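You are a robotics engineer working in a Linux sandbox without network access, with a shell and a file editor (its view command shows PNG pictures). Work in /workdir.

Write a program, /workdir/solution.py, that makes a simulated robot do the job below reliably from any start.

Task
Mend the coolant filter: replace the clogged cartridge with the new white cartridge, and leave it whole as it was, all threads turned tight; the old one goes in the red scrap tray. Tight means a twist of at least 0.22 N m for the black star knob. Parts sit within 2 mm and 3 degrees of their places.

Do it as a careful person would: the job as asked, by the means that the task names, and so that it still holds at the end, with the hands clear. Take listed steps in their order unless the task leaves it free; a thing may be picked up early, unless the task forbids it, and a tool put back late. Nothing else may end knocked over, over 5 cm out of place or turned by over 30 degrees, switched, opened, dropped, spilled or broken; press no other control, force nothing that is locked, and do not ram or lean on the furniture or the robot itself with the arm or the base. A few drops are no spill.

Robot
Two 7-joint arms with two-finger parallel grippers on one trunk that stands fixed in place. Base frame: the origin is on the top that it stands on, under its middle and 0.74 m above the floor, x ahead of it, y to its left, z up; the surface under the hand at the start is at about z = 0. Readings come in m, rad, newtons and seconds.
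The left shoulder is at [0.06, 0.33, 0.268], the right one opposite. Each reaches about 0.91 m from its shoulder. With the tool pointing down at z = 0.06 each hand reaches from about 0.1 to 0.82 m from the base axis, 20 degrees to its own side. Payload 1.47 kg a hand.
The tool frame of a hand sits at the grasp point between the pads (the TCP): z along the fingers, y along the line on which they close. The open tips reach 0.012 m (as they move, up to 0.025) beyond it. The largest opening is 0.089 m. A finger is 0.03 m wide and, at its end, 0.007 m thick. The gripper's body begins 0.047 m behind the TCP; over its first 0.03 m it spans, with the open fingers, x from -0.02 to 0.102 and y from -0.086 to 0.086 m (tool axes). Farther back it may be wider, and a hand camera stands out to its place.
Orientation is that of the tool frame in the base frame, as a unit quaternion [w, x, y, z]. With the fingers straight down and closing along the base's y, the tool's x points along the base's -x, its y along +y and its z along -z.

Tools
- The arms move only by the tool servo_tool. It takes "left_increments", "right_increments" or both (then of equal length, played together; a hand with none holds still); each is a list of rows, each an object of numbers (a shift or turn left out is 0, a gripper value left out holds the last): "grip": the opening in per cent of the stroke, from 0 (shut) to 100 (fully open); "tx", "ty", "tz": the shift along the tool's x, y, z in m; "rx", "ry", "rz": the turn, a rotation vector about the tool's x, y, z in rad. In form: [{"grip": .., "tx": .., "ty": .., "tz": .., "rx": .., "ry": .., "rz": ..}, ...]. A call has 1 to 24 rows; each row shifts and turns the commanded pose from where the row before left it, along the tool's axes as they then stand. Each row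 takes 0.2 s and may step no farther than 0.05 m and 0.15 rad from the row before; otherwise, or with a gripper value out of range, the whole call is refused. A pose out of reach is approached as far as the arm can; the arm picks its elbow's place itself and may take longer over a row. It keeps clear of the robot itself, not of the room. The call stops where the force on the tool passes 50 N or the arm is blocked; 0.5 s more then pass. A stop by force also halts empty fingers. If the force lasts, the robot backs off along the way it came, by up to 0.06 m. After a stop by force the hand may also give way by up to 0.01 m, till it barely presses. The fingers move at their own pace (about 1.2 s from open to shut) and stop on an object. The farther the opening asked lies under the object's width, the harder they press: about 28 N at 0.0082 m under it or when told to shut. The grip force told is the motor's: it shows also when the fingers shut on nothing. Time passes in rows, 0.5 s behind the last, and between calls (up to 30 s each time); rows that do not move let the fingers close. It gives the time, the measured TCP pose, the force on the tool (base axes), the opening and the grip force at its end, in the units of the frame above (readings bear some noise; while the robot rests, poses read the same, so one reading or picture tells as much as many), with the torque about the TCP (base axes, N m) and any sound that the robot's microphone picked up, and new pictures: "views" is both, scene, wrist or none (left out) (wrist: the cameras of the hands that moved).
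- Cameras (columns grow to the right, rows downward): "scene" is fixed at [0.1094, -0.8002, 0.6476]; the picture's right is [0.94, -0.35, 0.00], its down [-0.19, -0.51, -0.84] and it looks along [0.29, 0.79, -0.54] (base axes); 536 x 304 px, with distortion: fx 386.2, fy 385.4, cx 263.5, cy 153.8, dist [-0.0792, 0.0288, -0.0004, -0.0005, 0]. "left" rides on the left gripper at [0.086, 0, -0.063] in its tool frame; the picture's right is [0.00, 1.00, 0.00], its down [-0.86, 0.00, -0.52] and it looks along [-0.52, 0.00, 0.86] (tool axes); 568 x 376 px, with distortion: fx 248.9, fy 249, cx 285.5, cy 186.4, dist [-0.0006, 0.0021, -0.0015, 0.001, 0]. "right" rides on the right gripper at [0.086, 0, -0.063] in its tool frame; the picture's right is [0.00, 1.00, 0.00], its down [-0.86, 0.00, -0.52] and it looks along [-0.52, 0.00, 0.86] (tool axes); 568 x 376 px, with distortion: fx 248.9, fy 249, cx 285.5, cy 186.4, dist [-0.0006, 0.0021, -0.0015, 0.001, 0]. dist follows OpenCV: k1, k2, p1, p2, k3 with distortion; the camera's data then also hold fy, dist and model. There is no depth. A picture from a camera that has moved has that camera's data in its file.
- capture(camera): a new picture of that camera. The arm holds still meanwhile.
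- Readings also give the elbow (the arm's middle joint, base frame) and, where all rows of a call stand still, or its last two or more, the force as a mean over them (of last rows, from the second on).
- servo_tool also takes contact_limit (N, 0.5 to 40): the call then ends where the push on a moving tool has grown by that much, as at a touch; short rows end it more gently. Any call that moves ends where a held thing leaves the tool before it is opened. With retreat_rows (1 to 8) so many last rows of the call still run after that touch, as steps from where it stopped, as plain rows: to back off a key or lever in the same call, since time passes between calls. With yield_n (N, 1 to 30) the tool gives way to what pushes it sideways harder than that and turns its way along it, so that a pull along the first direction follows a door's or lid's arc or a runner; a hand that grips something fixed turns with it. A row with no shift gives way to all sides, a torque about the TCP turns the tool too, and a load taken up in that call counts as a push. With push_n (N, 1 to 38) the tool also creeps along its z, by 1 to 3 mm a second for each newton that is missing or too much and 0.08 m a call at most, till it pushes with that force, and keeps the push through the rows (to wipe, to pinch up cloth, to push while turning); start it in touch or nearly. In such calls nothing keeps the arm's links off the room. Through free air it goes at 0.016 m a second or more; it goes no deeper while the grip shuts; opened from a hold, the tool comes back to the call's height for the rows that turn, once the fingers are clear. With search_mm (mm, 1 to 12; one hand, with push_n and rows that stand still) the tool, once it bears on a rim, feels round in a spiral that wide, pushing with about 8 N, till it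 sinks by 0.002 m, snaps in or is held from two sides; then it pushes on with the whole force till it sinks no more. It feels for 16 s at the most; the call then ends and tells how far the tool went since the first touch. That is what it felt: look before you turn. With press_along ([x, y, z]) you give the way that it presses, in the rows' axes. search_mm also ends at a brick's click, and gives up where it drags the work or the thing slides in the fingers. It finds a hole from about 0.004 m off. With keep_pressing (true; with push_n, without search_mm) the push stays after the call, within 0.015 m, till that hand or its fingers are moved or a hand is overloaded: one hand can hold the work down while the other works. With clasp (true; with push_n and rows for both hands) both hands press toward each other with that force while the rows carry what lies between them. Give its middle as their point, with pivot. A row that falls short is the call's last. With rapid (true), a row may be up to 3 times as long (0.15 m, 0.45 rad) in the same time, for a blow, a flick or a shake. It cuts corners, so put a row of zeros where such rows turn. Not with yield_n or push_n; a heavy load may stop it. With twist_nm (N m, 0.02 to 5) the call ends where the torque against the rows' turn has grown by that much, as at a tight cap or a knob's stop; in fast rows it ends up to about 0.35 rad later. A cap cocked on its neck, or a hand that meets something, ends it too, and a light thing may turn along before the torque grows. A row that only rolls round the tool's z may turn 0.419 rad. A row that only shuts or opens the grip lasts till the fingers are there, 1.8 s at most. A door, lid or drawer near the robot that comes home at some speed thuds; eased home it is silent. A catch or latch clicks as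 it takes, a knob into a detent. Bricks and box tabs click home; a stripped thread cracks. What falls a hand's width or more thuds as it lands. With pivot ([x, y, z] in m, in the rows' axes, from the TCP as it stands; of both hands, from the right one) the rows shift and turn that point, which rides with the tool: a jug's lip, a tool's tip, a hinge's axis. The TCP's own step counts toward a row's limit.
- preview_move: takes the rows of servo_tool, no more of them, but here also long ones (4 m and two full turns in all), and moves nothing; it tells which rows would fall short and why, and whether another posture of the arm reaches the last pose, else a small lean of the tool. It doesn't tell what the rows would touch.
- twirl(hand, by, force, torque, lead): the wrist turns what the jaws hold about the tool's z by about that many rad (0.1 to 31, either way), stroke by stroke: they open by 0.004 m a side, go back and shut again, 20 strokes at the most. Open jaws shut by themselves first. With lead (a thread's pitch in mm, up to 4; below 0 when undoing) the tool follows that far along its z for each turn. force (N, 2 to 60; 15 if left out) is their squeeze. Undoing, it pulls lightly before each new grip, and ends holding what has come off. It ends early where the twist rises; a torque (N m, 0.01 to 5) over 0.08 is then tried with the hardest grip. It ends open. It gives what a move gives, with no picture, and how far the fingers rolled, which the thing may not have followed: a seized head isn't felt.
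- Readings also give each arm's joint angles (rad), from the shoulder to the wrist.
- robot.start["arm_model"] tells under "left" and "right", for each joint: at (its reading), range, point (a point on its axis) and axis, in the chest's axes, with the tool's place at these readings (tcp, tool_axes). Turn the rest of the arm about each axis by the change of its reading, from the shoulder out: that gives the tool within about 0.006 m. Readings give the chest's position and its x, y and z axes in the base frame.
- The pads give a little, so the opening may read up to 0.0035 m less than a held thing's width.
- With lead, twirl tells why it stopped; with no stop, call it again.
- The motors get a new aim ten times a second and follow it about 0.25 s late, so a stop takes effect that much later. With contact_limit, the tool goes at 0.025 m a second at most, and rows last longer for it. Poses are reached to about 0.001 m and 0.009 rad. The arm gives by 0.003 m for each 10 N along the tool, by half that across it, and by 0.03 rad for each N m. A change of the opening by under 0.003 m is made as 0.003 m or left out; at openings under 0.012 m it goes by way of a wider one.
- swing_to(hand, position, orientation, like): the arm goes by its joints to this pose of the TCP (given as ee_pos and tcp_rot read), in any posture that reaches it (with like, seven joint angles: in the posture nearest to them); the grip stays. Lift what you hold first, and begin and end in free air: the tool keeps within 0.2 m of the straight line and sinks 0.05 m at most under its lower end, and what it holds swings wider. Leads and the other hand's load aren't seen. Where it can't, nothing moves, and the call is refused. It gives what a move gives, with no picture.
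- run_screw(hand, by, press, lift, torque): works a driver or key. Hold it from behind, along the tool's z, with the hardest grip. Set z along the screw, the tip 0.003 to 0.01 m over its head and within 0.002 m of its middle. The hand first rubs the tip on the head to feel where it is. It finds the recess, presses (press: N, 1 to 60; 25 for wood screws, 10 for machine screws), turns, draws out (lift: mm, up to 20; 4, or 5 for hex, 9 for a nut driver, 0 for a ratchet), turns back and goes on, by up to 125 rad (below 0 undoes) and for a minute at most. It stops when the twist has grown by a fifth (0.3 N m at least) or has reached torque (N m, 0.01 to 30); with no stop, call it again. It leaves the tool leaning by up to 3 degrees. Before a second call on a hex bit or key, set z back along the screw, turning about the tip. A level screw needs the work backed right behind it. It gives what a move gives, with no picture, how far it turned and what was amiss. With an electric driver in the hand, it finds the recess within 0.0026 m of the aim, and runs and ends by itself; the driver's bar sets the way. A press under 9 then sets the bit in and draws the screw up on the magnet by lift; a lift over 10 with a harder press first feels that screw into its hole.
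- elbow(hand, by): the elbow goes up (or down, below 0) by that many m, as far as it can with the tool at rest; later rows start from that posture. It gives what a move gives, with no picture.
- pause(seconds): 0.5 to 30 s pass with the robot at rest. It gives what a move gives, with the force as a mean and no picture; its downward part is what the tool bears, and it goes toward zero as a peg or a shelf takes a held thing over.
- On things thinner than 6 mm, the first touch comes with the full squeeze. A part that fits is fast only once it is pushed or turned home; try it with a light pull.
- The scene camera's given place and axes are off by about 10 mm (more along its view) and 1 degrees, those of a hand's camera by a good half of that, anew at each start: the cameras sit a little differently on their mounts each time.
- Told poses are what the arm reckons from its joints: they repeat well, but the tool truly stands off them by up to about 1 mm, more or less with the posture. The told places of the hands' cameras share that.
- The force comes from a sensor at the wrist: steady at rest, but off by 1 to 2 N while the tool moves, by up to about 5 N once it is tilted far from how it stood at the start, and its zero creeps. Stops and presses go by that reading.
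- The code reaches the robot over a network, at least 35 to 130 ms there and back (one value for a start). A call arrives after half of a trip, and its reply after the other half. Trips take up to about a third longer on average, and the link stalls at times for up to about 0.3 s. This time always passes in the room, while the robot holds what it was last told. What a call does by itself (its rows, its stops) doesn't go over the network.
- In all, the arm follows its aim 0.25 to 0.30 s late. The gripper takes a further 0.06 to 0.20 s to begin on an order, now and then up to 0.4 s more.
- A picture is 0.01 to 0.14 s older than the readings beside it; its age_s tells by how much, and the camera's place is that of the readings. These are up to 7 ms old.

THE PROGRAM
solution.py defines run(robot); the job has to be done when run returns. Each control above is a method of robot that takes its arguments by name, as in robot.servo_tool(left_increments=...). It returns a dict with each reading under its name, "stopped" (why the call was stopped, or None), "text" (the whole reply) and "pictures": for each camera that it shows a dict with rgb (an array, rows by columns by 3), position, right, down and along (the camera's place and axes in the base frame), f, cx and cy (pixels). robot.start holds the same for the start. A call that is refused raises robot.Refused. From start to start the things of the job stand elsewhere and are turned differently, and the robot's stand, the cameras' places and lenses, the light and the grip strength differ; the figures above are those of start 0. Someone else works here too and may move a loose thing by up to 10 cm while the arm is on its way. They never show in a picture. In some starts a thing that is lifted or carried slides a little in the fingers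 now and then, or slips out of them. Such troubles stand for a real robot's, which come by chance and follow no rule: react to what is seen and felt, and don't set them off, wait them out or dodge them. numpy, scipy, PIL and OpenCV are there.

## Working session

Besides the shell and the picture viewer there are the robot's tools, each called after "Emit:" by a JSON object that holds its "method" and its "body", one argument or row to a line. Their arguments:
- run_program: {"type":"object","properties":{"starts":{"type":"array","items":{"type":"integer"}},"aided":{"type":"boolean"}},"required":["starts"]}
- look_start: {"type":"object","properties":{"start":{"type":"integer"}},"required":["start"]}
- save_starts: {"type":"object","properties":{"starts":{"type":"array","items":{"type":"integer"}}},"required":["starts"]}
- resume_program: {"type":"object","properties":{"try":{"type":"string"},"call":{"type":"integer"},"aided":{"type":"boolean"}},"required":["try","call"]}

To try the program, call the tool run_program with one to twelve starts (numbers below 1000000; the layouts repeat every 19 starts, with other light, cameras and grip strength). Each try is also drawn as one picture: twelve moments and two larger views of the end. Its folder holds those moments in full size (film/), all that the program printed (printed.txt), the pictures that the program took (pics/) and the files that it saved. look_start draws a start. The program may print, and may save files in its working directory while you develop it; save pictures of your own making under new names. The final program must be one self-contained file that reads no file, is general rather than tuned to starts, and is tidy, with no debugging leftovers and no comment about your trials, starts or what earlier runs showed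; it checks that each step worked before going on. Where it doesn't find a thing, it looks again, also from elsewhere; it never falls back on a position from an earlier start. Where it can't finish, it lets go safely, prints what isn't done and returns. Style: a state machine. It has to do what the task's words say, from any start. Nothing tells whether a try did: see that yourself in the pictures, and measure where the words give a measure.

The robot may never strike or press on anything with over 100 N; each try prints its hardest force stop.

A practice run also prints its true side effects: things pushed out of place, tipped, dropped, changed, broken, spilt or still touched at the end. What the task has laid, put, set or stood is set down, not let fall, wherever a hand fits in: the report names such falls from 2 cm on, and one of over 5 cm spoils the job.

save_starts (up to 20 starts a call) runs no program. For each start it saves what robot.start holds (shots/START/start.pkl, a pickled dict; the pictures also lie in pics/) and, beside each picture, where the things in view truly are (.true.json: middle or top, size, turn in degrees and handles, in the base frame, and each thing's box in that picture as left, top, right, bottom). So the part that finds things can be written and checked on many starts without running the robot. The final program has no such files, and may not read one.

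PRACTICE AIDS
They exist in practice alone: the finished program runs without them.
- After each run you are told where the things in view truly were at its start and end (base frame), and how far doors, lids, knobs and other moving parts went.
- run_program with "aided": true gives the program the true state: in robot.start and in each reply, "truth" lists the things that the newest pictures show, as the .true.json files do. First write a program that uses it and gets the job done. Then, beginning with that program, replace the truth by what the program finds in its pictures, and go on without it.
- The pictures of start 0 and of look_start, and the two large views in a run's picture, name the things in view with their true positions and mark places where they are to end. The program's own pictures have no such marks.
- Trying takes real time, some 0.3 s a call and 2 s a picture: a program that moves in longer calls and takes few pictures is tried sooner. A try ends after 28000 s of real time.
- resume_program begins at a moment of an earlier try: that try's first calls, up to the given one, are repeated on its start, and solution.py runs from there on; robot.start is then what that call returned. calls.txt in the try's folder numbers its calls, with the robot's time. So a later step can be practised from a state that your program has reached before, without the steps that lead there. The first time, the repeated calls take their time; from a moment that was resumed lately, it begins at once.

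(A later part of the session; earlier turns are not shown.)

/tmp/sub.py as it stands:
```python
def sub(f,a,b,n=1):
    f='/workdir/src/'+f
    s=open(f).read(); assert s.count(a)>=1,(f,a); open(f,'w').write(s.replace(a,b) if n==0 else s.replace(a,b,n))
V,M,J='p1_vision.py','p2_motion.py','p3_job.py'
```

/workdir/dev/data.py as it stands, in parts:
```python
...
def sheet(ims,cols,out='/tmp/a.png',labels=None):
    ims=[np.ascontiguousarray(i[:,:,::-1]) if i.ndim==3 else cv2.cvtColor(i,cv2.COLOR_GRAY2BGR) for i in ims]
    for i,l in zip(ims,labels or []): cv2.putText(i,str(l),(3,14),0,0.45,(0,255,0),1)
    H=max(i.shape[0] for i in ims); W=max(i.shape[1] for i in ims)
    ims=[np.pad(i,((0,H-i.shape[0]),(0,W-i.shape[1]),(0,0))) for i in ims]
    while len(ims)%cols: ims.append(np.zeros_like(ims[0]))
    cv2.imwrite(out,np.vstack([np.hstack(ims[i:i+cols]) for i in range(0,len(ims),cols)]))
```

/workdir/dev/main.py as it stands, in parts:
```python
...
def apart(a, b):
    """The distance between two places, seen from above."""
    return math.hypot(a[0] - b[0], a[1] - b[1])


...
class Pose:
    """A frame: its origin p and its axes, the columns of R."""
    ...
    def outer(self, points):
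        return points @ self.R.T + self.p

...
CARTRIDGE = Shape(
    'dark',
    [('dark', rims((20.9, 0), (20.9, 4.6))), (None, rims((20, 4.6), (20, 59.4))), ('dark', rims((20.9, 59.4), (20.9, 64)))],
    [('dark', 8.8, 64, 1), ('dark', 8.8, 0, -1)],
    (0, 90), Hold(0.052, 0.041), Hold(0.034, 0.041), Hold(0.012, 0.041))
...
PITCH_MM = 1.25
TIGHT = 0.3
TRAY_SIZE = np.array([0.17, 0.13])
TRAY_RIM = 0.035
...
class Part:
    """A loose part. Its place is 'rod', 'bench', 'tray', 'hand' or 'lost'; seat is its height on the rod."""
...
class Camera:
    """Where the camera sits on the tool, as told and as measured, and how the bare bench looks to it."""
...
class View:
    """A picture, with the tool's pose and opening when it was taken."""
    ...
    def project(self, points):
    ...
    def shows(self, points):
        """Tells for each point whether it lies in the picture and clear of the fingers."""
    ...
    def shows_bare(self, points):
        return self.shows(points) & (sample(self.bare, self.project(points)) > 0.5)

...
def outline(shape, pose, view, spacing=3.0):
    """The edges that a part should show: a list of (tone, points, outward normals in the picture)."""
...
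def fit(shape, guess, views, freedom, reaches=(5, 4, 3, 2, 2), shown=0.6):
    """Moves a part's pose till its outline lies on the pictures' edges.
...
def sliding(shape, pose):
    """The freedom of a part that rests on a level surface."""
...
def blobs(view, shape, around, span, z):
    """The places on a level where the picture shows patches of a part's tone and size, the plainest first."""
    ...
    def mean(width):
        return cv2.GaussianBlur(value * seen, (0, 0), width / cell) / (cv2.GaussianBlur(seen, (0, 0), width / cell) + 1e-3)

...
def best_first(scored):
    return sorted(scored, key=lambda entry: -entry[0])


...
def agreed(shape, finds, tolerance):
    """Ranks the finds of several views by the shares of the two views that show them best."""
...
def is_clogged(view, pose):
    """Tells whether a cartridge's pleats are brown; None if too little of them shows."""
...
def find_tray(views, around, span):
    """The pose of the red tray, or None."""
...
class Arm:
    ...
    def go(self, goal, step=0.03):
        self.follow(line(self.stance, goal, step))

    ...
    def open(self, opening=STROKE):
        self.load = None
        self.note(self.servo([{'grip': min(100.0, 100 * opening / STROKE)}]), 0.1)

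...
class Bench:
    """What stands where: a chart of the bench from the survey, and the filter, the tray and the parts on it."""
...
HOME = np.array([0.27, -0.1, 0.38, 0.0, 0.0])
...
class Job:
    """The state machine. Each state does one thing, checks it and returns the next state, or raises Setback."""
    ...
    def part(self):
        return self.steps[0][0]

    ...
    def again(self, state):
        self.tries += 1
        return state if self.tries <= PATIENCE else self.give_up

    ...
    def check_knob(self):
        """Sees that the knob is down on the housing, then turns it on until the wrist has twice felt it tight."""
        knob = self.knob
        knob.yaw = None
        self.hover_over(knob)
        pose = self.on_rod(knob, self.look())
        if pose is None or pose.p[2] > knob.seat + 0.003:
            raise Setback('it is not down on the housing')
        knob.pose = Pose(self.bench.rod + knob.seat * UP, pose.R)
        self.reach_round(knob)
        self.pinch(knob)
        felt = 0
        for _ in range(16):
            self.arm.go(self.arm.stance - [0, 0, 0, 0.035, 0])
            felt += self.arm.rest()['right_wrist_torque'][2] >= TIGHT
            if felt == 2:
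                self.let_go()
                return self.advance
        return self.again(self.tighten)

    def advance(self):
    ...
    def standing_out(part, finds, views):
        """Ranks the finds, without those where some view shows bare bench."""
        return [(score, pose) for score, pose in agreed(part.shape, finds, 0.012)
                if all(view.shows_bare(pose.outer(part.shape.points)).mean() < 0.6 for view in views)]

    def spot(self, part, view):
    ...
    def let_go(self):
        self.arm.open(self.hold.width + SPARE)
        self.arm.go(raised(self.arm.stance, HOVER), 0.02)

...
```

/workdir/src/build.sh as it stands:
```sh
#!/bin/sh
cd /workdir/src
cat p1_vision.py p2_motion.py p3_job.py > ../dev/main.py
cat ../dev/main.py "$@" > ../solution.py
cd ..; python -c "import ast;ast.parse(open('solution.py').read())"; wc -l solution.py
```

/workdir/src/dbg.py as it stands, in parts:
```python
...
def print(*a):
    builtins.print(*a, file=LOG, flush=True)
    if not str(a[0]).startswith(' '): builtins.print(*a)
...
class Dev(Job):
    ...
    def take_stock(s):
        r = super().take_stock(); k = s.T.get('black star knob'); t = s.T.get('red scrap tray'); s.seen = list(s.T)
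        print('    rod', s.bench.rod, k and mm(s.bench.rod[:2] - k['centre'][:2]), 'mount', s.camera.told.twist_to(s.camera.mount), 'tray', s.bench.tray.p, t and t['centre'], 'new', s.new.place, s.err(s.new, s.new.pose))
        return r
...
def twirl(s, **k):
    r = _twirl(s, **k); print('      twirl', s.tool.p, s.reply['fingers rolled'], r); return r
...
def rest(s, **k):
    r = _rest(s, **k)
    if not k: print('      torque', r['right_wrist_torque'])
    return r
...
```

```bash
cd /workdir; cat > /tmp/e.py <<'EOF'
exec(open('/tmp/sub.py').read())
sub(V, "TIGHT = 0.3\n", "TIGHT = 0.4\nPROOF = 0.3\n")
sub(J, '''"""Sees that the knob is down on the housing, then turns it on until the wrist has twice felt it tight."""''',
 '''"""Sees that the knob is down on the housing, then takes it anew and feels that it stands up to a twist."""''')
sub(J, '''        felt = 0
        for _ in range(16):
            self.arm.go(self.arm.stance - [0, 0, 0, 0.035, 0])
            felt += self.arm.rest()['right_wrist_torque'][2] >= TIGHT
            if felt == 2:
                self.let_go()
                return self.advance
        return self.again(self.tighten)
''', '''        if 'rose to the torque' not in str(self.arm.twirl(by=1.0, lead=PITCH_MM, torque=PROOF)):
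            return self.again(self.tighten)
        self.let_go()
        return self.advance
''')
EOF
python /tmp/e.py; src/build.sh dbg.py; cat dev/t1.py; cat dev/data.py; head -30 runs/016_start5/full.txt | cut -c1-250
```

```text
1465 solution.py
import sys,time
from main import *
from data import run as load_run, STARTS, sheet
import pickle
np.set_printoptions(precision=4,suppress=True,linewidth=170)
ims=[]
SS=STARTS[int(sys.argv[1])::2]
for s in SS:
    L=load_run(s); S,C=0.5165,0.8563
    cam=Camera(Pose([0.086, 0.0, -0.063], np.array([[0, -C, -S], [1, 0, 0], [0, -S, C]])))
    V=[]
    for r in L[:11]:
        V.append(View(cam,r['pic'],Pose(r['state']['right_ee_pos'],picture_pose(r['pic']).R@cam.told.R.T),r['state']['right_width']))
    T={}
    for r in L[:9][::-1]: T.update({t['name']:t for t in r['truth']})
    t0=time.time()
    job=Job.__new__(Job); job.camera=cam
    job.old=Part('o',CARTRIDGE,.042); job.new=Part('n',CARTRIDGE,.042,'lost'); job.bench=Bench([job.old,job.new]); job.overview=V[:4]
    cam.balance(V[:4]); job.bench.chart(V[:4])
    finds=[find(replace(HOUSING,marks=[]),v,HOME[:3],.35,job.base_at,(0,),6) for v in V[:4]]
    ranked=agreed(HOUSING,finds,.05); job.bench.tray=find_tray(V[:4],HOME,.5)
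    rod=np.array(T['black star knob']['centre'])*[1,1,0]
    far=[q for q,p in ranked if apart(p.p,rod)>.06]
    top=ranked[0][1].p*[1,1,0]+KNOB_TOP*UP; out='%2d housing %.2f (other %.2f) err %s'%(s,ranked[0][0],max(far,default=0),((top-rod)[:2]*1e3).round())
    sight=[]
    for v in V[4:9]:
        ring=brass_ring(v,top,.04 if len(sight)<3 else .02)
        if ring is not None: sight.append((v,ring)); top,miss=cam.calibrate(sight,top)
    d=[(v,brass_ring(v,top,.005)) for v in V[:4]]; d=[x for x in d if x[1] is not None]
    top2,miss2=cam.calibrate(sight+d,top)
    out+=' rings %d+%d miss %.2f %.2f rod %s %s'%(len(sight),len(d),miss,miss2,((top-rod)[:2]*1e3).round(1),((top2-rod)[:2]*1e3).round(1))
    job.bench.rod=top2*[1,1,0]
    _so=Job.standing_out; got=[]
    job.standing_out=lambda *a:(got.append(_so(*a)),got[-1])[1]
    job.take_stock(); c=T['white cartridge']['centre']
    out+=' tray %s new %s %.2f (other %.2f) %.0fs'%(((job.bench.tray.p-T['scrap']['top'])[:2]*1e3).round(),((job.new.pose.p-c)[:2]*1e3).round(1),got[0][0][0],max([q for q,p in got[0] if apart(p.p,c)>.03],default=0),time.time()-t0)
    print(out,flush=True)
    b=job.bench; im=np.full(GRID.shape,150,np.uint8); im[b.to_covered==0]=(90,90,90); im[b.to_low==0]=(60,60,220); im[b.to_tall<=0]=(220,60,60); im[b.to_known(GRID)<=0]=(60,200,60)
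    for _,p in b.free_spots(3): cv2.circle(im,tuple(np.round((p[:2]-GRID[0,0,:2])/CELL)[::-1].astype(int).tolist()),5,(255,255,255),-1)
    lf=T['leaflet']; box=cv2.boxPoints((tuple(lf['centre'][:2]),tuple(lf['size'][:2]),lf['yaw'])); cv2.polylines(im,[np.round((box-[-.14,-.8])/.005)[:,::-1].astype(np.int32)],True,(255,255,0))
    ims.append(cv2.resize(im[::-1,::-1],None,fx=1.4,fy=1.4,interpolation=0))
sheet(ims,5,'/tmp/m%s.png'%sys.argv[1],labels=SS)
import pickle, glob, cv2, numpy as np
def load(f):
    L=pickle.load(open(f,'rb'))
    for r in L:
        if r['pic']['rgb'].ndim<3: r['pic']['rgb']=cv2.imdecode(r['pic']['rgb'],1)
    return L
def run(s): return load(glob.glob(f'/workdir/runs/009_start{s}/log.pkl' if s in (0,1,3,4,5,6) else f'/workdir/runs/010_start{s}/log.pkl')[0])
STARTS=[0,1]+list(range(3,19))
def sheet(ims,cols,out='/tmp/a.png',labels=None):
    ims=[np.ascontiguousarray(i[:,:,::-1]) if i.ndim==3 else cv2.cvtColor(i,cv2.COLOR_GRAY2BGR) for i in ims]
    for i,l in zip(ims,labels or []): cv2.putText(i,str(l),(3,14),0,0.45,(0,255,0),1)
    H=max(i.shape[0] for i in ims); W=max(i.shape[1] for i in ims)
    ims=[np.pad(i,((0,H-i.shape[0]),(0,W-i.shape[1]),(0,0))) for i in ims]
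    while len(ims)%cols: ims.append(np.zeros_like(ims[0]))
    cv2.imwrite(out,np.vstack([np.hstack(ims[i:i+cols]) for i in range(0,len(ims),cols)]))
 prepare     star knob         t     8 cpu  0.0 [ 0.27 -0.1   0.38  0.   -0.  ] w 0.0887 j [0.9, -0.5, -0.0, 2.1, -0.0, 1.6, -2.3]
 survey      star knob         t    24 cpu  1.0 [ 0.27  -0.1    0.38  -4.311 -0.001] w 0.0887 j [0.5, -0.6, 0.2, 2.1, 0.1, 1.6, 1.9]
 calibrate   star knob         t    54 cpu  0.8 [ 0.21  -0.15   0.189 -0.266  0.   ] w 0.0887 j [1.1, -0.9, -0.2, 2.8, -0.1, 1.2, -1.9]
    ranked [('0.83', [0.213, -0.1, 0.032], 0), ('0.74', [0.373, -0.168, 0.032], 0), ('0.74', [0.363, -0.166, 0.032], 0)]
    rod [ 0.2101 -0.15    0.    ] [0.1, 0.0] mount [-0.0008  0.0007 -0.0073 -0.0012 -0.0007 -0.0043] tray [0.175 0.12  0.   ] [0.173, 0.123, 0.018] new bench [ 0.213 -0.1    0.032] tilt 0.0 err [-69.1, 60.9, -0.0] true tilt 0
 take_stock  star knob         t    54 cpu  2.7 [ 0.21  -0.15   0.189 -0.266  0.   ] w 0.0887 j [1.1, -0.9, -0.2, 2.8, -0.1, 1.2, -1.9]
      hover [ 0.21  -0.15   0.162  0.     0.   ] room 77
    on_rod #12 [ 0.21  -0.15   0.142] tilt 0.0 err [0.2, 0.3, -0.5] true tilt 0 over seat 0.0
 locate      star knob         t    60 cpu  0.1 [ 0.21  -0.15   0.212  0.     0.001] w 0.06 j [1.1, -0.9, -0.2, 2.8, -0.2, 1.3, -2.1]
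      hover [ 0.21  -0.15   0.162  0.011  0.   ] room 77
 grasp       star knob         t    65 cpu  0.0 [ 0.21  -0.15   0.162  0.011  0.001] w 0.0348 j [1.1, -0.8, -0.3, 2.9, -0.2, 1.1, -2.1]
      twirl [ 0.2101 -0.1496  0.1647] -14.137 None
      twirl [ 0.2104 -0.1496  0.167 ] -12.566 None
      twirl [ 0.2099 -0.1499  0.1745] -12.566 it has come off its thread and is still held
 unscrew     star knob         t   255 cpu  0.1 [ 0.21  -0.15   0.174  1.608 -0.   ] w 0.0348 j [2.0, -1.4, -0.9, 2.8, -0.9, 1.7, -3.0]
 lift        star knob         t   257 cpu  0.0 [ 0.21  -0.15   0.189  1.609  0.001] w 0.0348 j [2.0, -1.3, -0.8, 2.8, -0.8, 1.6, -3.1]
      hover [ 0.32  -0.4    0.031 -1.257 -0.   ] room 44
    spot #13 [ 0.32  -0.401  0.011] tilt 0.0 err [-0.6, -0.7, -0.6] true tilt 0 share 0.79
 set_down    star knob         t   276 cpu  0.5 [ 0.321 -0.401  0.081 -1.257 -0.   ] w 0.0597 j [0.1, -0.4, -0.4, 2.9, -0.3, 0.7, -2.0]
      hover [ 0.21  -0.15   0.12  -0.314  0.   ] room 42
    on_rod #14 [ 0.21  -0.15   0.086] tilt 0.0 err [0.2, 0.1, -0.6] true tilt 0 over seat 0.2
 locate      housing           t   284 cpu  0.1 [ 0.21  -0.15   0.17  -0.315  0.   ] w 0.0815 j [0.7, -0.8, 0.1, 2.9, 0.1, 1.1, -2.1]
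      hover [ 0.21  -0.15   0.12  -0.314  0.   ] room 42
 grasp       housing           t   290 cpu  0.0 [ 0.21  -0.15   0.12  -0.313  0.001] w 0.056 j [0.7, -0.7, 0.2, 3.0, 0.1, 0.9, -2.1]
 lift        housing           t   292 cpu  0.0 [ 0.21  -0.15   0.236 -0.313  0.   ] w 0.056 j [0.7, -0.9, 0.1, 2.7, 0.1, 1.3, -2.1]
      hover [ 0.26  -0.52   0.078 -1.885 -0.   ] room 65
    spot #15 [ 0.26  -0.52   0.044] tilt 0.0 err [0.2, -0.5, -0.8] true tilt 0 share 0.96
 set_down    housing           t   308 cpu  0.3 [ 0.26  -0.52   0.128 -1.883  0.004] w 0.0815 j [-0.6, -0.5, -0.1, 2.8, -0.1, 0.8, -1.9]
      hover [ 0.21  -0.15   0.137 -0.314  0.   ] room 50
    on_rod #16 [ 0.21  -0.15   0.112] tilt 0.0 err [-0.0, -0.0, -0.3] true tilt 0 over seat 0.0
```

```bash
cd /workdir/dev; cat > rl.py <<'EOF'
"""load a dev run's log as views"""
from main import *
import pickle
from data import sheet
np.set_printoptions(precision=4,suppress=True,linewidth=170)
def load(run):
    L=pickle.load(open(f'/workdir/runs/{run}/log.pkl','rb'))
    cam=Camera(Pose(*L['told'])); cam.mount=Pose(*L['mount']); cam.grey=L['grey']
    V=[]
    for s in L['shots']:
        pic=dict(s['pic']); pic['rgb']=cv2.imdecode(pic['rgb'],1)
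        v=View(cam,pic,Pose(*s['tool']),s['opening']); v.shot=s; V.append(v)
    return L,cam,V
def draw(v,items=()):
    im=v.picture['rgb'].copy()
    for shape,pose,col in items:
        for tone,pts,n in outline(shape,pose,v):
            for u in v.project(pts): cv2.circle(im,(int(round(u[0])),int(round(u[1]))),0,col,-1)
    return im
EOF
python - <<'EOF'
from rl import *
L,cam,V=load('016_start5')
t=Pose([.282,-.161,0]); f=Pose([.213,-.1,0])
sheet([draw(v,[(CARTRIDGE,t,(0,255,0)),(CARTRIDGE,f,(255,0,0))]) for v in V[:12]],3,'/tmp/a.png',labels=range(12))
for i,v in enumerate(V[:12]):
    print(i, fit(CARTRIDGE,t,[v],sliding(CARTRIDGE,t))[0], is_clogged(v,t), [(p[:2].round(3).tolist()) for p in blobs(v,CARTRIDGE,HOME[:3],.45,.045)[:10]])
EOF
```

```text
0 0.7726725094278326 False [[0.64, -0.154], [0.388, -0.062], [0.448, -0.086], [0.424, -0.278], [0.5, -0.066], [0.472, -0.19], [0.492, -0.01], [0.284, -0.166], [0.664, -0.082], [0.392, -0.174]]
1 0.84184203604196 False [[0.604, -0.186], [0.28, -0.166], [0.436, -0.278], [0.384, -0.066], [-0.136, -0.014], [0.44, -0.098], [0.464, -0.202], [0.484, -0.086], [0.472, -0.03], [0.652, -0.122]]
2 0.6348487091986339 None [[-0.144, 0.002], [0.28, -0.162], [0.468, -0.286], [0.38, -0.062], [0.464, -0.062], [0.432, -0.278], [0.452, -0.006], [0.04, 0.018], [0.512, -0.398], [0.428, -0.086]]
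3 0.5782440632753036 None [[-0.18, 0.042], [-0.136, 0.026], [0.38, -0.054], [0.476, -0.038], [0.592, -0.094], [0.024, -0.014], [0.432, -0.07], [0.644, -0.006], [0.232, -0.102], [0.612, -0.018]]
4 0.6599122723973361 None [[-0.18, 0.054], [0.024, -0.006], [0.384, -0.046], [0.236, -0.106], [0.18, -0.126], [0.28, -0.158], [0.232, 0.05], [0.256, -0.158], [0.256, 0.086], [-0.18, 0.118]]
5 0.660111590614915 None [[0.028, 0.006], [0.16, -0.138], [0.0, 0.074], [0.28, -0.158], [0.232, -0.198], [0.24, 0.05], [0.256, -0.154], [0.26, 0.082], [-0.18, 0.03], [0.384, -0.038]]
6 0.8839060955293412 False [[-0.18, -0.534], [0.024, -0.014], [0.232, -0.234], [-0.12, -0.442], [0.292, -0.17], [0.264, -0.146], [0.396, -0.21], [0.012, -0.274], [0.388, -0.178], [0.408, -0.266]]
7 0.920426565247706 None [[0.284, -0.166], [0.428, -0.274], [0.532, -0.418], [0.504, -0.534], [0.484, -0.298], [0.172, -0.198], [0.392, -0.174], [0.488, -0.354], [0.464, -0.33], [0.468, -0.378]]
8 0.7529140206400701 False [[0.524, -0.09], [0.404, -0.062], [0.544, -0.21], [0.296, -0.166], [0.552, -0.322], [0.432, -0.278], [0.628, -0.046], [0.224, -0.098], [0.504, -0.302], [0.684, -0.07]]
9 0.6568224751035943 False [[0.408, -0.046], [0.552, -0.17], [0.652, 0.134], [0.592, -0.542], [0.3, -0.158], [0.56, -0.294], [0.432, -0.278], [0.508, -0.286], [0.224, -0.198], [0.556, -0.41]]
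10 0.6526992023954038 False [[0.5, -0.074], [0.4, -0.058], [0.52, -0.186], [0.292, -0.162], [0.432, -0.278], [0.496, -0.29], [0.532, -0.298], [0.224, -0.102], [0.576, -0.422], [0.536, -0.406]]
11 0.24655962670388448 False [[0.552, -0.07], [0.564, -0.194], [0.568, -0.314], [0.312, -0.162], [0.432, -0.278], [0.516, -0.298], [0.312, -0.186], [0.276, -0.154], [0.28, -0.19], [0.184, -0.102]]
```

View /tmp/a.png

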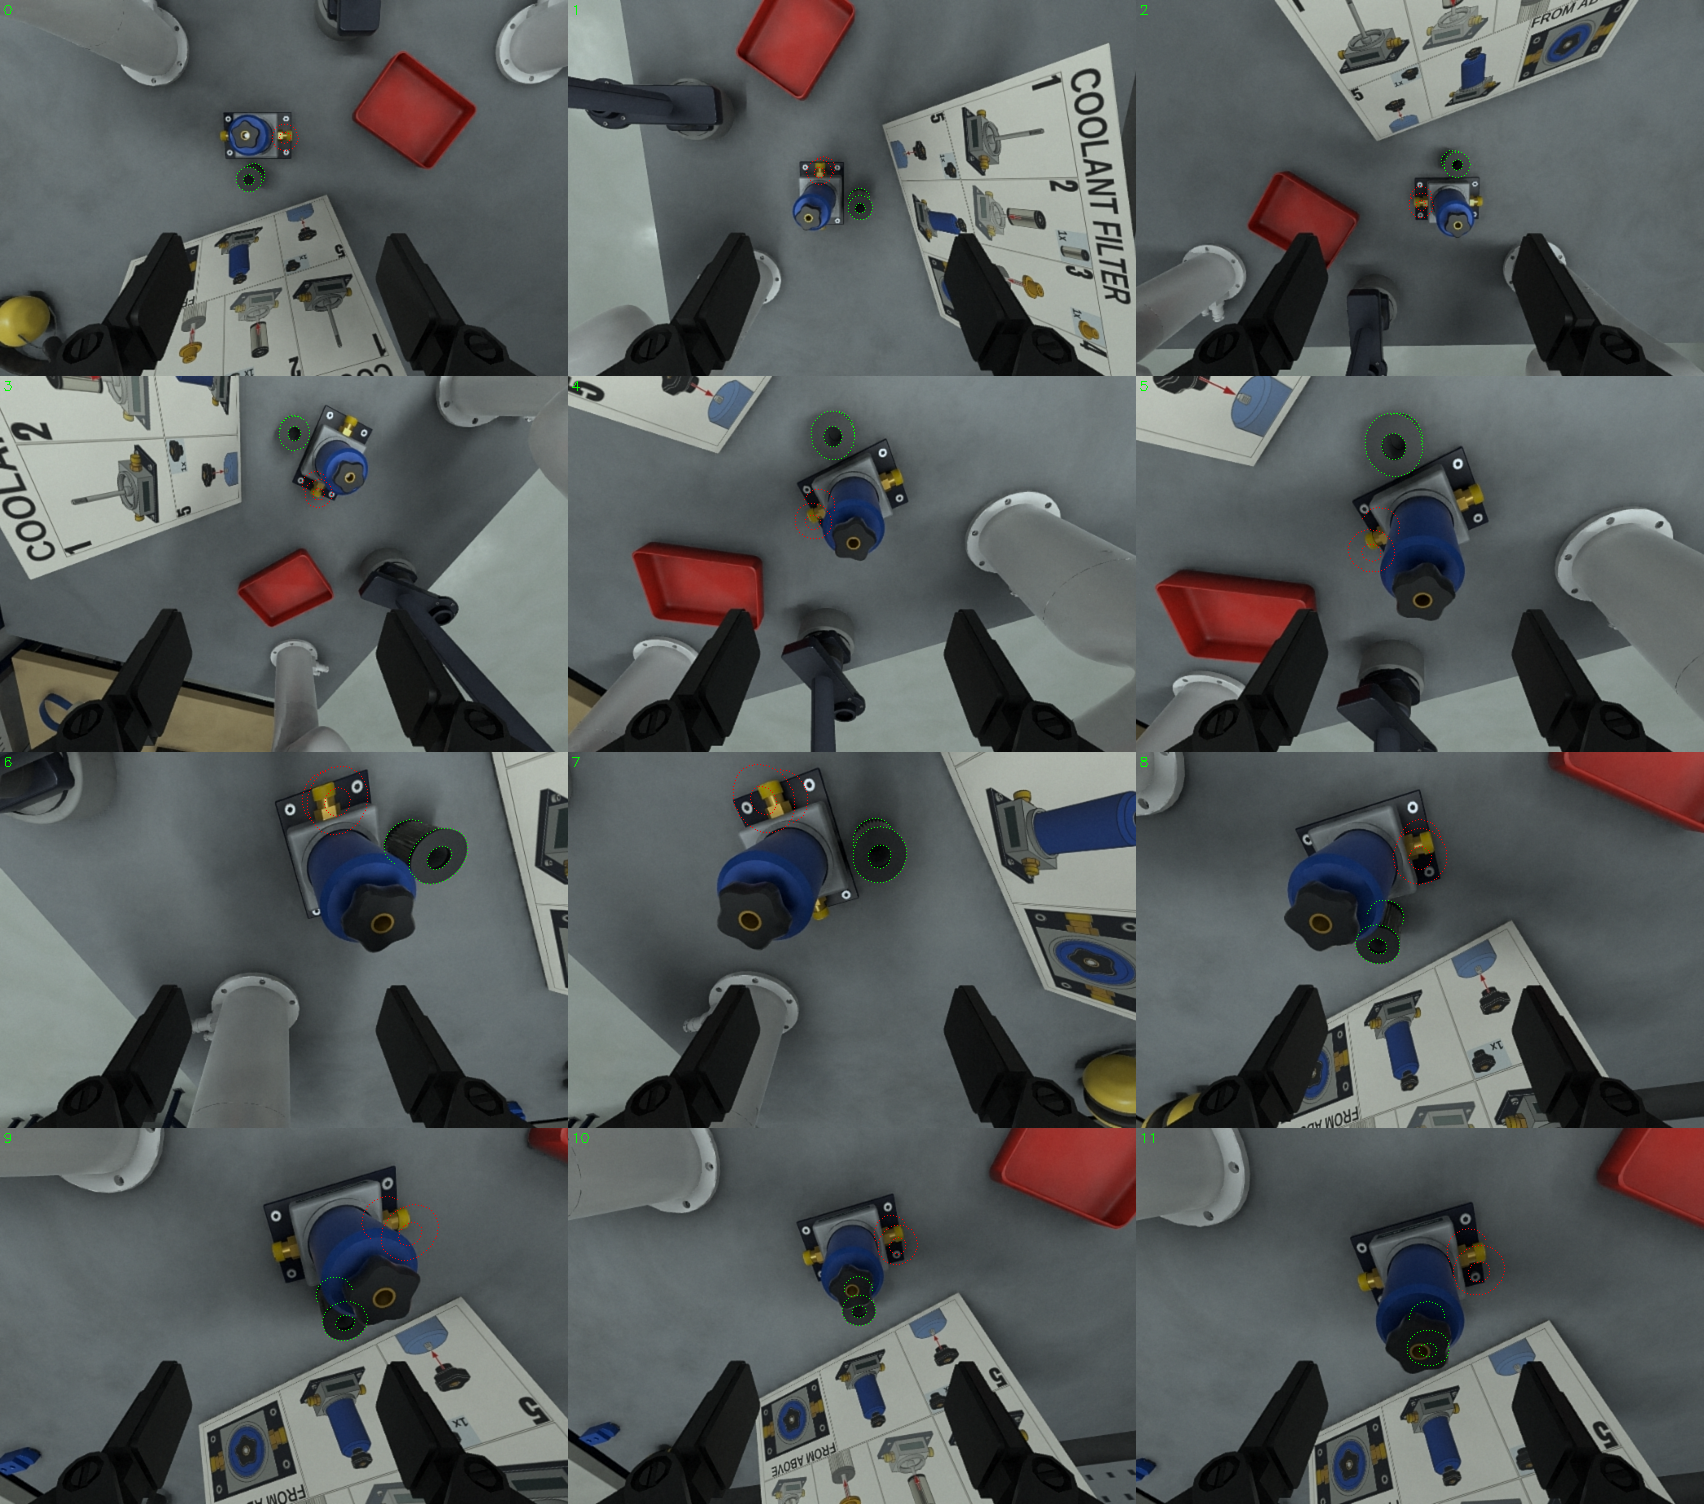

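```bash
cd /workdir/dev; python - <<'EOF'
from rl import *
L,cam,V=load('016_start5')
t=Pose([.282,-.161,0]); f=Pose([.213,-.1,0])
for i,v in enumerate(V[:12]):
    print(i, v.shows_bare(t.outer(CARTRIDGE.points)).mean().round(2), v.shows_bare(f.outer(CARTRIDGE.points)).mean().round(2))
EOF
```

```text
0 0.0 0.2
1 0.0 0.0
2 0.0 0.07
3 0.66 0.22
4 0.6 0.3
5 0.49 0.3
6 0.0 0.22
7 0.0 0.28
8 0.0 0.16
9 0.0 0.24
10 0.0 0.26
11 0.0 0.31
```

```bash
cd /workdir; cat > /tmp/e.py <<'EOF'
exec(open('/tmp/sub.py').read())
sub(J, '''        """Ranks the finds, without those where some view shows bare bench."""
        return [(score, pose) for score, pose in agreed(part.shape, finds, 0.012)
                if all(view.shows_bare(pose.outer(part.shape.points)).mean() < 0.6 for view in views)]
''', '''        """Ranks the finds: the lower, the more the views show bare bench in their place."""
        def solid(pose):
            points = pose.outer(part.shape.points)
            return 1 - sum(view.shows_bare(points).sum() for view in views) / max(1, sum(view.shows(points).sum() for view in views))

        return best_first((score * solid(pose), pose) for score, pose in agreed(part.shape, finds, 0.012))
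''')
EOF
python /tmp/e.py; src/build.sh dbg.py; cd dev; (python t1.py 0 > /tmp/o0 &  python t1.py 1 > /tmp/o1; wait); cat /tmp/o0 /tmp/o1 | sed 's/rings.*tray/ tray/'
cat > t2.py <<'EOF'
from rl import *
import sys
for run in sys.argv[1:]:
    L,cam,V=load(run)
    ov=[v for v in V if v.shot['state']=='survey']; cu=[v for v in V if v.shot['state']=='calibrate']
    T={}
    for v in (ov+cu)[::-1]: T.update({t['name']:t for t in v.shot['truth']})
    job=Job.__new__(Job); job.camera=cam; job.old=Part('o',CARTRIDGE,.042); job.new=Part('n',CARTRIDGE,.042,'lost'); job.bench=Bench([job.old,job.new]); job.overview=ov; job.closeups=cu
    job.bench.rod=L['rod']; job.bench.tray=find_tray(ov,HOME,.5)
    _so=Job.standing_out; got=[]
    job.standing_out=lambda *a:(got.append(_so(*a)),got[-1])[1]
    job.take_stock(); c=T['white cartridge']['centre']
    print(run,((job.new.pose.p-c)[:2]*1e3).round(1),'%.2f other %.2f'%(got[0][0][0],max([q for q,p in got[0] if apart(p.p,c)>.03],default=0)),flush=True)
EOF
python t2.py 016_start0 016_start1 016_start5 016_start10 017_start3 017_start11 018_start13 018_start18 018_start2 018_start4
```

```text
1468 solution.py
016_start0 [-0.5  0.3] 1.88 other 0.71
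016_start1 [-0.6  0.9] 1.62 other 0.67
016_start5 [-0.1  0.2] 1.53 other 0.70
016_start10 [-0.  -0.5] 1.85 other 0.68
017_start3 [ 0.4 -1.7] 1.88 other 0.67
017_start11 [-1.5  0.7] 1.88 other 0.66
018_start13 [ 0. -0.] 1.83 other 0.71
018_start18 [ 0.4 -0.8] 1.82 other 0.66
018_start2 [0.9 0.4] 1.90 other 0.91
018_start4 [0.3 0.4] 1.93 other 0.70Traceback (most recent call last):
  File "/workdir/dev/t1.py", line 35, in <module>
    job.take_stock(); c=T['white cartridge']['centre']
    ~~~~~~~~~~~~~~^^
  File "/workdir/dev/main.py", line 924, in take_stock
    views = self.overview + self.closeups
                            ^^^^^^^^^^^^^
AttributeError: 'Job' object has no attribute 'closeups'
Traceback (most recent call last):
  File "/workdir/dev/t1.py", line 35, in <module>
    job.take_stock(); c=T['white cartridge']['centre']
    ~~~~~~~~~~~~~~^^
  File "/workdir/dev/main.py", line 924, in take_stock
    views = self.overview + self.closeups
                            ^^^^^^^^^^^^^
AttributeError: 'Job' object has no attribute 'closeups'
```

```bash
cd /workdir/dev; sed -i 's/job.overview=V\[:4\]/job.overview=V[:4]; job.closeups=V[4:9]/' t1.py; (python t1.py 0 > /tmp/o0 2>&1 &  python t1.py 1 > /tmp/o1 2>&1; wait); cat /tmp/o0 /tmp/o1 | sed 's/rings.*tray/ tray/'
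```

```text
 0 housing 1.47 (other 0.51) err [ 3. -0.]  tray [1. 1.] new [0.3 0.6] 1.82 (other 0.72) 3s
 3 housing 1.63 (other 0.30) err [-2.  1.]  tray [ 2. -2.] new [-0.4 -2.1] 1.82 (other 0.60) 3s
 5 housing 1.64 (other 0.53) err [2. 1.]  tray [ 2. -3.] new [-0.3  0.2] 1.40 (other 0.73) 3s
 7 housing 1.69 (other 0.20) err [-2. -0.]  tray [ 2. -4.] new [ 0.7 -0.5] 1.91 (other 0.70) 3s
 9 housing 1.61 (other 0.62) err [-3. -2.]  tray [-3.  1.] new [0.  1.1] 1.91 (other 0.62) 3s
11 housing 1.71 (other 0.51) err [-1.  3.]  tray [0. 4.] new [-0.6  1.1] 1.83 (other 0.66) 3s
13 housing 1.28 (other 0.32) err [-2. -1.]  tray [-2. -1.] new [-0.1 -0.2] 1.72 (other 0.70) 3s
15 housing 1.64 (other 0.27) err [2. 7.]  tray [2. 0.] new [0.7 0.5] 1.84 (other 0.64) 3s
17 housing 1.59 (other 0.63) err [1. 2.]  tray [0. 0.] new [ 2.2 -0.9] 1.91 (other 0.78) 4s
 1 housing 1.63 (other 0.58) err [6. 8.]  tray [ 1. -5.] new [0.5 0.4] 1.71 (other 0.76) 3s
 4 housing 1.55 (other 0.47) err [5. 3.]  tray [-1. -2.] new [0.  0.7] 1.90 (other 0.66) 3s
 6 housing 1.63 (other 0.62) err [3. 6.]  tray [-1.  0.] new [1.1 0.3] 1.93 (other 0.77) 3s
 8 housing 1.66 (other 0.63) err [-2.  6.]  tray [ 1. -2.] new [ 0.3 -0.7] 1.88 (other 0.79) 3s
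10 housing 1.33 (other 0.64) err [-1.  0.]  tray [-1. -3.] new [-0.1  0. ] 1.84 (other 0.63) 3s
12 housing 1.71 (other 0.63) err [1. 1.]  tray [ 2. -4.] new [-0.5  0.1] 1.85 (other 0.51) 3s
14 housing 1.39 (other 0.66) err [2. 3.]  tray [1. 0.] new [-1.1 -0.2] 1.85 (other 0.70) 3s
16 housing 1.80 (other 0.36) err [4. 7.]  tray [ 2. -3.] new [-0.1 -0.4] 1.91 (other 0.69) 3s
18 housing 1.70 (other 0.22) err [0. 7.]  tray [ 0. -1.] new [ 0.  -0.4] 1.74 (other 0.65) 3s
```

Emit:
{"method": "run_program", "body": {
  "starts": [21,22,23,25,26,27,28,30,31,32,33,37],
  "aided": true
}}

```text
start 21: the program ran to its end; ended at 688 s after 221 calls; force stops 0; side effects: none; picture: runs/019_start21/film.png
truly, at the start (base frame, m): white cartridge middle [0.259, -0.307, 0.032], turned -78.0 degrees; blue filter housing middle [0.26, -0.05, 0.087], turned -90.0 degrees; black star knob middle [0.26, -0.05, 0.143], turned -90.0 degrees; scrap top [0.245, 0.246, 0.004], turned -125.0 degrees; leaflet middle [0.552, -0.049, 0.133], turned -78.0 degrees; red scrap tray middle [0.245, 0.246, 0.018], turned -125.0 degrees
truly, at the end (base frame, m): white cartridge middle [0.26, -0.05, 0.074], turned -42.0 degrees; blue filter housing middle [0.26, -0.05, 0.087], turned -90.0 degrees; black star knob middle [0.26, -0.05, 0.142], turned -145.0 degrees; clogged cartridge middle [0.25, 0.24, 0.036], turned -73.0 degrees; scrap top [0.245, 0.246, 0.004], turned -125.0 degrees; leaflet middle [0.552, -0.049, 0.133], turned -78.0 degrees
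Done: the new cartridge is in, the knob is tight and the clogged cartridge is in the tray.

start 22: the program ran to its end; ended at 827 s after 333 calls; force stops 0; side effects: none; picture: runs/019_start22/film.png
truly, at the start (base frame, m): white cartridge middle [0.152, -0.206, 0.032], turned -123.0 degrees; blue filter housing middle [0.26, -0.05, 0.087], turned -90.0 degrees; black star knob middle [0.26, -0.05, 0.143], turned -90.0 degrees; scrap top [0.158, 0.122, 0.004], turned -111.0 degrees; leaflet middle [0.605, -0.063, 0.133], turned -111.0 degrees
truly, at the end (base frame, m): blue filter housing middle [0.26, -0.05, 0.087], turned -82.0 degrees; black star knob middle [0.26, -0.05, 0.142], turned -116.0 degrees; clogged cartridge middle [0.16, 0.12, 0.036], turned -54.0 degrees; scrap top [0.158, 0.122, 0.004], turned -111.0 degrees; red scrap tray middle [0.158, 0.122, 0.018], turned -111.0 degrees
housing: it slipped out of the fingers
new cartridge: it slipped out of the fingers
Done: the new cartridge is in, the knob is tight and the clogged cartridge is in the tray.

start 23: the program ran to its end; ended at 729 s after 228 calls; force stops 0; side effects: none; picture: runs/019_start23/film.png
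truly, at the start (base frame, m): white cartridge middle [0.22, -0.274, 0.032], turned -176.0 degrees; blue filter housing middle [0.26, -0.15, 0.087], turned -90.0 degrees; black star knob middle [0.26, -0.15, 0.143], turned -90.0 degrees; scrap top [0.306, 0.047, 0.004], turned -122.0 degrees; leaflet middle [0.549, -0.056, 0.133], turned -97.0 degrees; red scrap tray middle [0.306, 0.047, 0.018], turned -122.0 degrees
truly, at the end (base frame, m): blue filter housing middle [0.259, -0.15, 0.087], turned -90.0 degrees; black star knob middle [0.26, -0.15, 0.142], turned -108.0 degrees; clogged cartridge middle [0.311, 0.05, 0.036], turned -72.0 degrees; scrap top [0.306, 0.047, 0.004], turned -122.0 degrees; leaflet middle [0.549, -0.056, 0.133], turned -97.0 degrees; red scrap tray middle [0.306, 0.047, 0.018], turned -122.0 degrees
Done: the new cartridge is in, the knob is tight and the clogged cartridge is in the tray.

start 25: the program ran to its end; ended at 800 s after 306 calls; force stops 0; side effects: none; picture: runs/019_start25/film.png
truly, at the start (base frame, m): white cartridge middle [0.327, -0.203, 0.032], turned 91.0 degrees; blue filter housing middle [0.26, -0.05, 0.087], turned -90.0 degrees; black star knob middle [0.26, -0.05, 0.143], turned -90.0 degrees; scrap top [0.216, 0.19, 0.004], turned -53.0 degrees; leaflet middle [0.56, 0.078, 0.133], turned -109.0 degrees; red scrap tray middle [0.216, 0.19, 0.018], turned -53.0 degrees
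truly, at the end (base frame, m): white cartridge middle [0.26, -0.05, 0.074], turned 110.0 degrees; blue filter housing middle [0.261, -0.049, 0.087], turned -90.0 degrees; black star knob middle [0.26, -0.05, 0.142], turned 148.0 degrees; clogged cartridge middle [0.215, 0.191, 0.036], turned -72.0 degrees; scrap top [0.216, 0.19, 0.004], turned -53.0 degrees; leaflet middle [0.56, 0.078, 0.133], turned -109.0 degrees; red scrap tray middle [0.216, 0.19, 0.018], turned -53.0 degrees
star knob: it slipped out of the fingers
Done: the new cartridge is in, the knob is tight and the clogged cartridge is in the tray.

start 26: the program ran to its end; ended at 710 s after 231 calls; force stops 0; side effects: none; picture: runs/019_start26/film.png
truly, at the start (base frame, m): white cartridge middle [0.24, -0.295, 0.032], turned 111.0 degrees; blue filter housing middle [0.26, -0.15, 0.087], turned -90.0 degrees; black star knob middle [0.26, -0.15, 0.143], turned -90.0 degrees; scrap top [0.148, 0.119, 0.004], turned -96.0 degrees; leaflet middle [0.535, -0.171, 0.133], turned -110.0 degrees
truly, at the end (base frame, m): blue filter housing middle [0.261, -0.151, 0.087], turned -90.0 degrees; black star knob middle [0.26, -0.15, 0.142], turned -130.0 degrees; leaflet middle [0.535, -0.171, 0.133], turned -110.0 degrees
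Done: the new cartridge is in, the knob is tight and the clogged cartridge is in the tray.

start 27: the program ran to its end; ended at 721 s after 231 calls; force stops 0; side effects: none; picture: runs/019_start27/film.png
truly, at the start (base frame, m): white cartridge middle [0.2, -0.198, 0.032], turned 24.0 degrees; blue filter housing middle [0.26, -0.05, 0.087], turned -90.0 degrees; black star knob middle [0.26, -0.05, 0.143], turned -90.0 degrees; scrap top [0.204, 0.172, 0.004], turned -125.0 degrees; red scrap tray middle [0.204, 0.172, 0.018], turned -125.0 degrees; leaflet middle [0.53, -0.187, 0.133], turned -107.0 degrees
truly, at the end (base frame, m): blue filter housing middle [0.26, -0.05, 0.087], turned -89.0 degrees; black star knob middle [0.26, -0.05, 0.142], turned -146.0 degrees; clogged cartridge middle [0.204, 0.171, 0.036], turned -73.0 degrees; scrap top [0.204, 0.172, 0.004], turned -125.0 degrees; leaflet middle [0.53, -0.187, 0.133], turned -107.0 degrees; red scrap tray middle [0.204, 0.172, 0.018], turned -125.0 degrees
Done: the new cartridge is in, the knob is tight and the clogged cartridge is in the tray.

start 28: the program ran to its end; ended at 1027 s after 452 calls; force stops 0; side effects: none; picture: runs/019_start28/film.png
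truly, at the start (base frame, m): white cartridge middle [0.297, -0.039, 0.032], turned -101.0 degrees; blue filter housing middle [0.21, -0.1, 0.087], turned -90.0 degrees; black star knob middle [0.21, -0.1, 0.143], turned -90.0 degrees; scrap top [0.183, 0.194, 0.004], turned -80.0 degrees; leaflet middle [0.531, 0.004, 0.133], turned -74.0 degrees; red scrap tray middle [0.183, 0.194, 0.018], turned -80.0 degrees
truly, at the end (base frame, m): white cartridge middle [0.21, -0.1, 0.074], turned 0.0 degrees; blue filter housing middle [0.21, -0.099, 0.087], turned -93.0 degrees; black star knob middle [0.21, -0.1, 0.142], turned -36.0 degrees; clogged cartridge middle [0.185, 0.186, 0.036], turned -72.0 degrees; scrap top [0.183, 0.194, 0.004], turned -80.0 degrees; leaflet middle [0.532, 0.004, 0.133], turned -74.0 degrees
star knob: it slipped out of the fingers
new cartridge: it slipped out of the fingers
retainer: it is no longer between the fingers
retainer: it slipped out of the fingers
retainer: it slipped out of the fingers
retainer: it slipped out of the fingers
Done: the new cartridge is in, the knob is tight and the clogged cartridge is in the tray.

start 30: the program ran to its end; ended at 85 s after 68 calls; force stops 0; side effects: none; picture: runs/019_start30/film.png
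truly, at the start (base frame, m): white cartridge middle [-0.002, -0.11, 0.032], turned -120.0 degrees; blue filter housing middle [0.21, -0.1, 0.087], turned -90.0 degrees; black star knob middle [0.21, -0.1, 0.143], turned -90.0 degrees; scrap top [0.19, 0.131, 0.004], turned -67.0 degrees; leaflet middle [0.467, 0.021, 0.133], turned -104.0 degrees; red scrap tray middle [0.19, 0.131, 0.018], turned -67.0 degrees
truly, at the end (base frame, m): white cartridge middle [-0.002, -0.11, 0.032], turned -120.0 degrees; blue filter housing middle [0.21, -0.1, 0.087], turned -90.0 degrees; black star knob middle [0.21, -0.1, 0.143], turned -90.0 degrees; scrap top [0.19, 0.131, 0.004], turned -67.0 degrees; leaflet middle [0.467, 0.021, 0.133], turned -104.0 degrees; red scrap tray middle [0.19, 0.131, 0.018], turned -67.0 degrees
survey: the views of the knob do not agree
survey: the arm fell short
survey: the arm fell short
survey: the arm fell short
survey: the arm fell short
survey: the arm fell short
survey: the arm fell short
survey: the arm fell short
survey: the arm fell short
survey: the arm fell short
survey: the arm fell short
Not done: star knob off the filter, housing off the filter, retainer off the filter, clogged cartridge into the tray, new cartridge onto the filter, retainer onto the filter, housing onto the filter, star knob onto the filter, knob tightened.

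start 31: the program ran to its end; ended at 712 s after 243 calls; force stops 0; side effects: none; picture: runs/019_start31/film.png
truly, at the start (base frame, m): white cartridge middle [0.339, -0.105, 0.032], turned -2.0 degrees; blue filter housing middle [0.26, 0.0, 0.087], turned -90.0 degrees; black star knob middle [0.26, 0.0, 0.143], turned -90.0 degrees; scrap top [0.323, 0.259, 0.004], turned -57.0 degrees; leaflet middle [0.56, -0.019, 0.133], turned -85.0 degrees; red scrap tray middle [0.323, 0.259, 0.018], turned -57.0 degrees
truly, at the end (base frame, m): white cartridge middle [0.26, 0.0, 0.074], turned 24.0 degrees; blue filter housing middle [0.26, 0.0, 0.087], turned -90.0 degrees; black star knob middle [0.26, 0.0, 0.142], turned -167.0 degrees; clogged cartridge middle [0.326, 0.259, 0.036], turned -90.0 degrees; scrap top [0.323, 0.259, 0.004], turned -57.0 degrees; leaflet middle [0.56, -0.019, 0.133], turned -85.0 degrees
new cartridge: it slipped out of the fingers
Done: the new cartridge is in, the knob is tight and the clogged cartridge is in the tray.

start 32: the program ran to its end; ended at 712 s after 234 calls; force stops 0; side effects: none; picture: runs/019_start32/film.png
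truly, at the start (base frame, m): white cartridge middle [0.166, -0.195, 0.032], turned 137.0 degrees; blue filter housing middle [0.26, -0.15, 0.087], turned -90.0 degrees; black star knob middle [0.26, -0.15, 0.143], turned -90.0 degrees; scrap top [0.207, 0.036, 0.004], turned -76.0 degrees; leaflet middle [0.543, -0.103, 0.133], turned -95.0 degrees
truly, at the end (base frame, m): blue filter housing middle [0.26, -0.149, 0.087], turned -90.0 degrees; black star knob middle [0.26, -0.15, 0.142], turned -128.0 degrees; clogged cartridge middle [0.205, 0.035, 0.036], turned -72.0 degrees; scrap top [0.207, 0.036, 0.004], turned -76.0 degrees; leaflet middle [0.543, -0.103, 0.133], turned -95.0 degrees; red scrap tray middle [0.207, 0.036, 0.018], turned -76.0 degrees
Done: the new cartridge is in, the knob is tight and the clogged cartridge is in the tray.

start 33: the program ran to its end; ended at 690 s after 229 calls; force stops 0; side effects: none; picture: runs/019_start33/film.png
truly, at the start (base frame, m): white cartridge middle [0.264, -0.374, 0.032], turned -152.0 degrees; blue filter housing middle [0.26, -0.05, 0.087], turned -90.0 degrees; black star knob middle [0.26, -0.05, 0.143], turned -90.0 degrees; leaflet middle [0.514, 0.006, 0.133], turned -77.0 degrees; red scrap tray middle [0.224, 0.235, 0.018], turned -108.0 degrees
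truly, at the end (base frame, m): white cartridge middle [0.26, -0.049, 0.074], turned -96.0 degrees; blue filter housing middle [0.26, -0.049, 0.087], turned -88.0 degrees; black star knob middle [0.26, -0.05, 0.142], turned -135.0 degrees; clogged cartridge middle [0.225, 0.236, 0.036], turned -72.0 degrees; scrap top [0.224, 0.235, 0.004], turned -108.0 degrees; leaflet middle [0.514, 0.006, 0.133], turned -77.0 degrees
Done: the new cartridge is in, the knob is tight and the clogged cartridge is in the tray.

start 37: the program ran to its end; ended at 762 s after 252 calls; force stops 0; side effects: none; picture: runs/019_start37/film.png
truly, at the start (base frame, m): white cartridge middle [0.025, -0.19, 0.032], turned -69.0 degrees; blue filter housing middle [0.21, 0.0, 0.087], turned -90.0 degrees; black star knob middle [0.21, 0.0, 0.143], turned -90.0 degrees; scrap top [0.284, 0.251, 0.004], turned -115.0 degrees; red scrap tray middle [0.284, 0.251, 0.018], turned -115.0 degrees; leaflet middle [0.507, -0.139, 0.133], turned -91.0 degrees
truly, at the end (base frame, m): blue filter housing middle [0.21, 0.001, 0.087], turned -90.0 degrees; black star knob middle [0.21, 0.0, 0.142], turned -141.0 degrees; clogged cartridge middle [0.285, 0.251, 0.036], turned -90.0 degrees; scrap top [0.284, 0.251, 0.004], turned -115.0 degrees; leaflet middle [0.507, -0.139, 0.133], turned -91.0 degrees
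Done: the new cartridge is in, the knob is tight and the clogged cartridge is in the tray.
```

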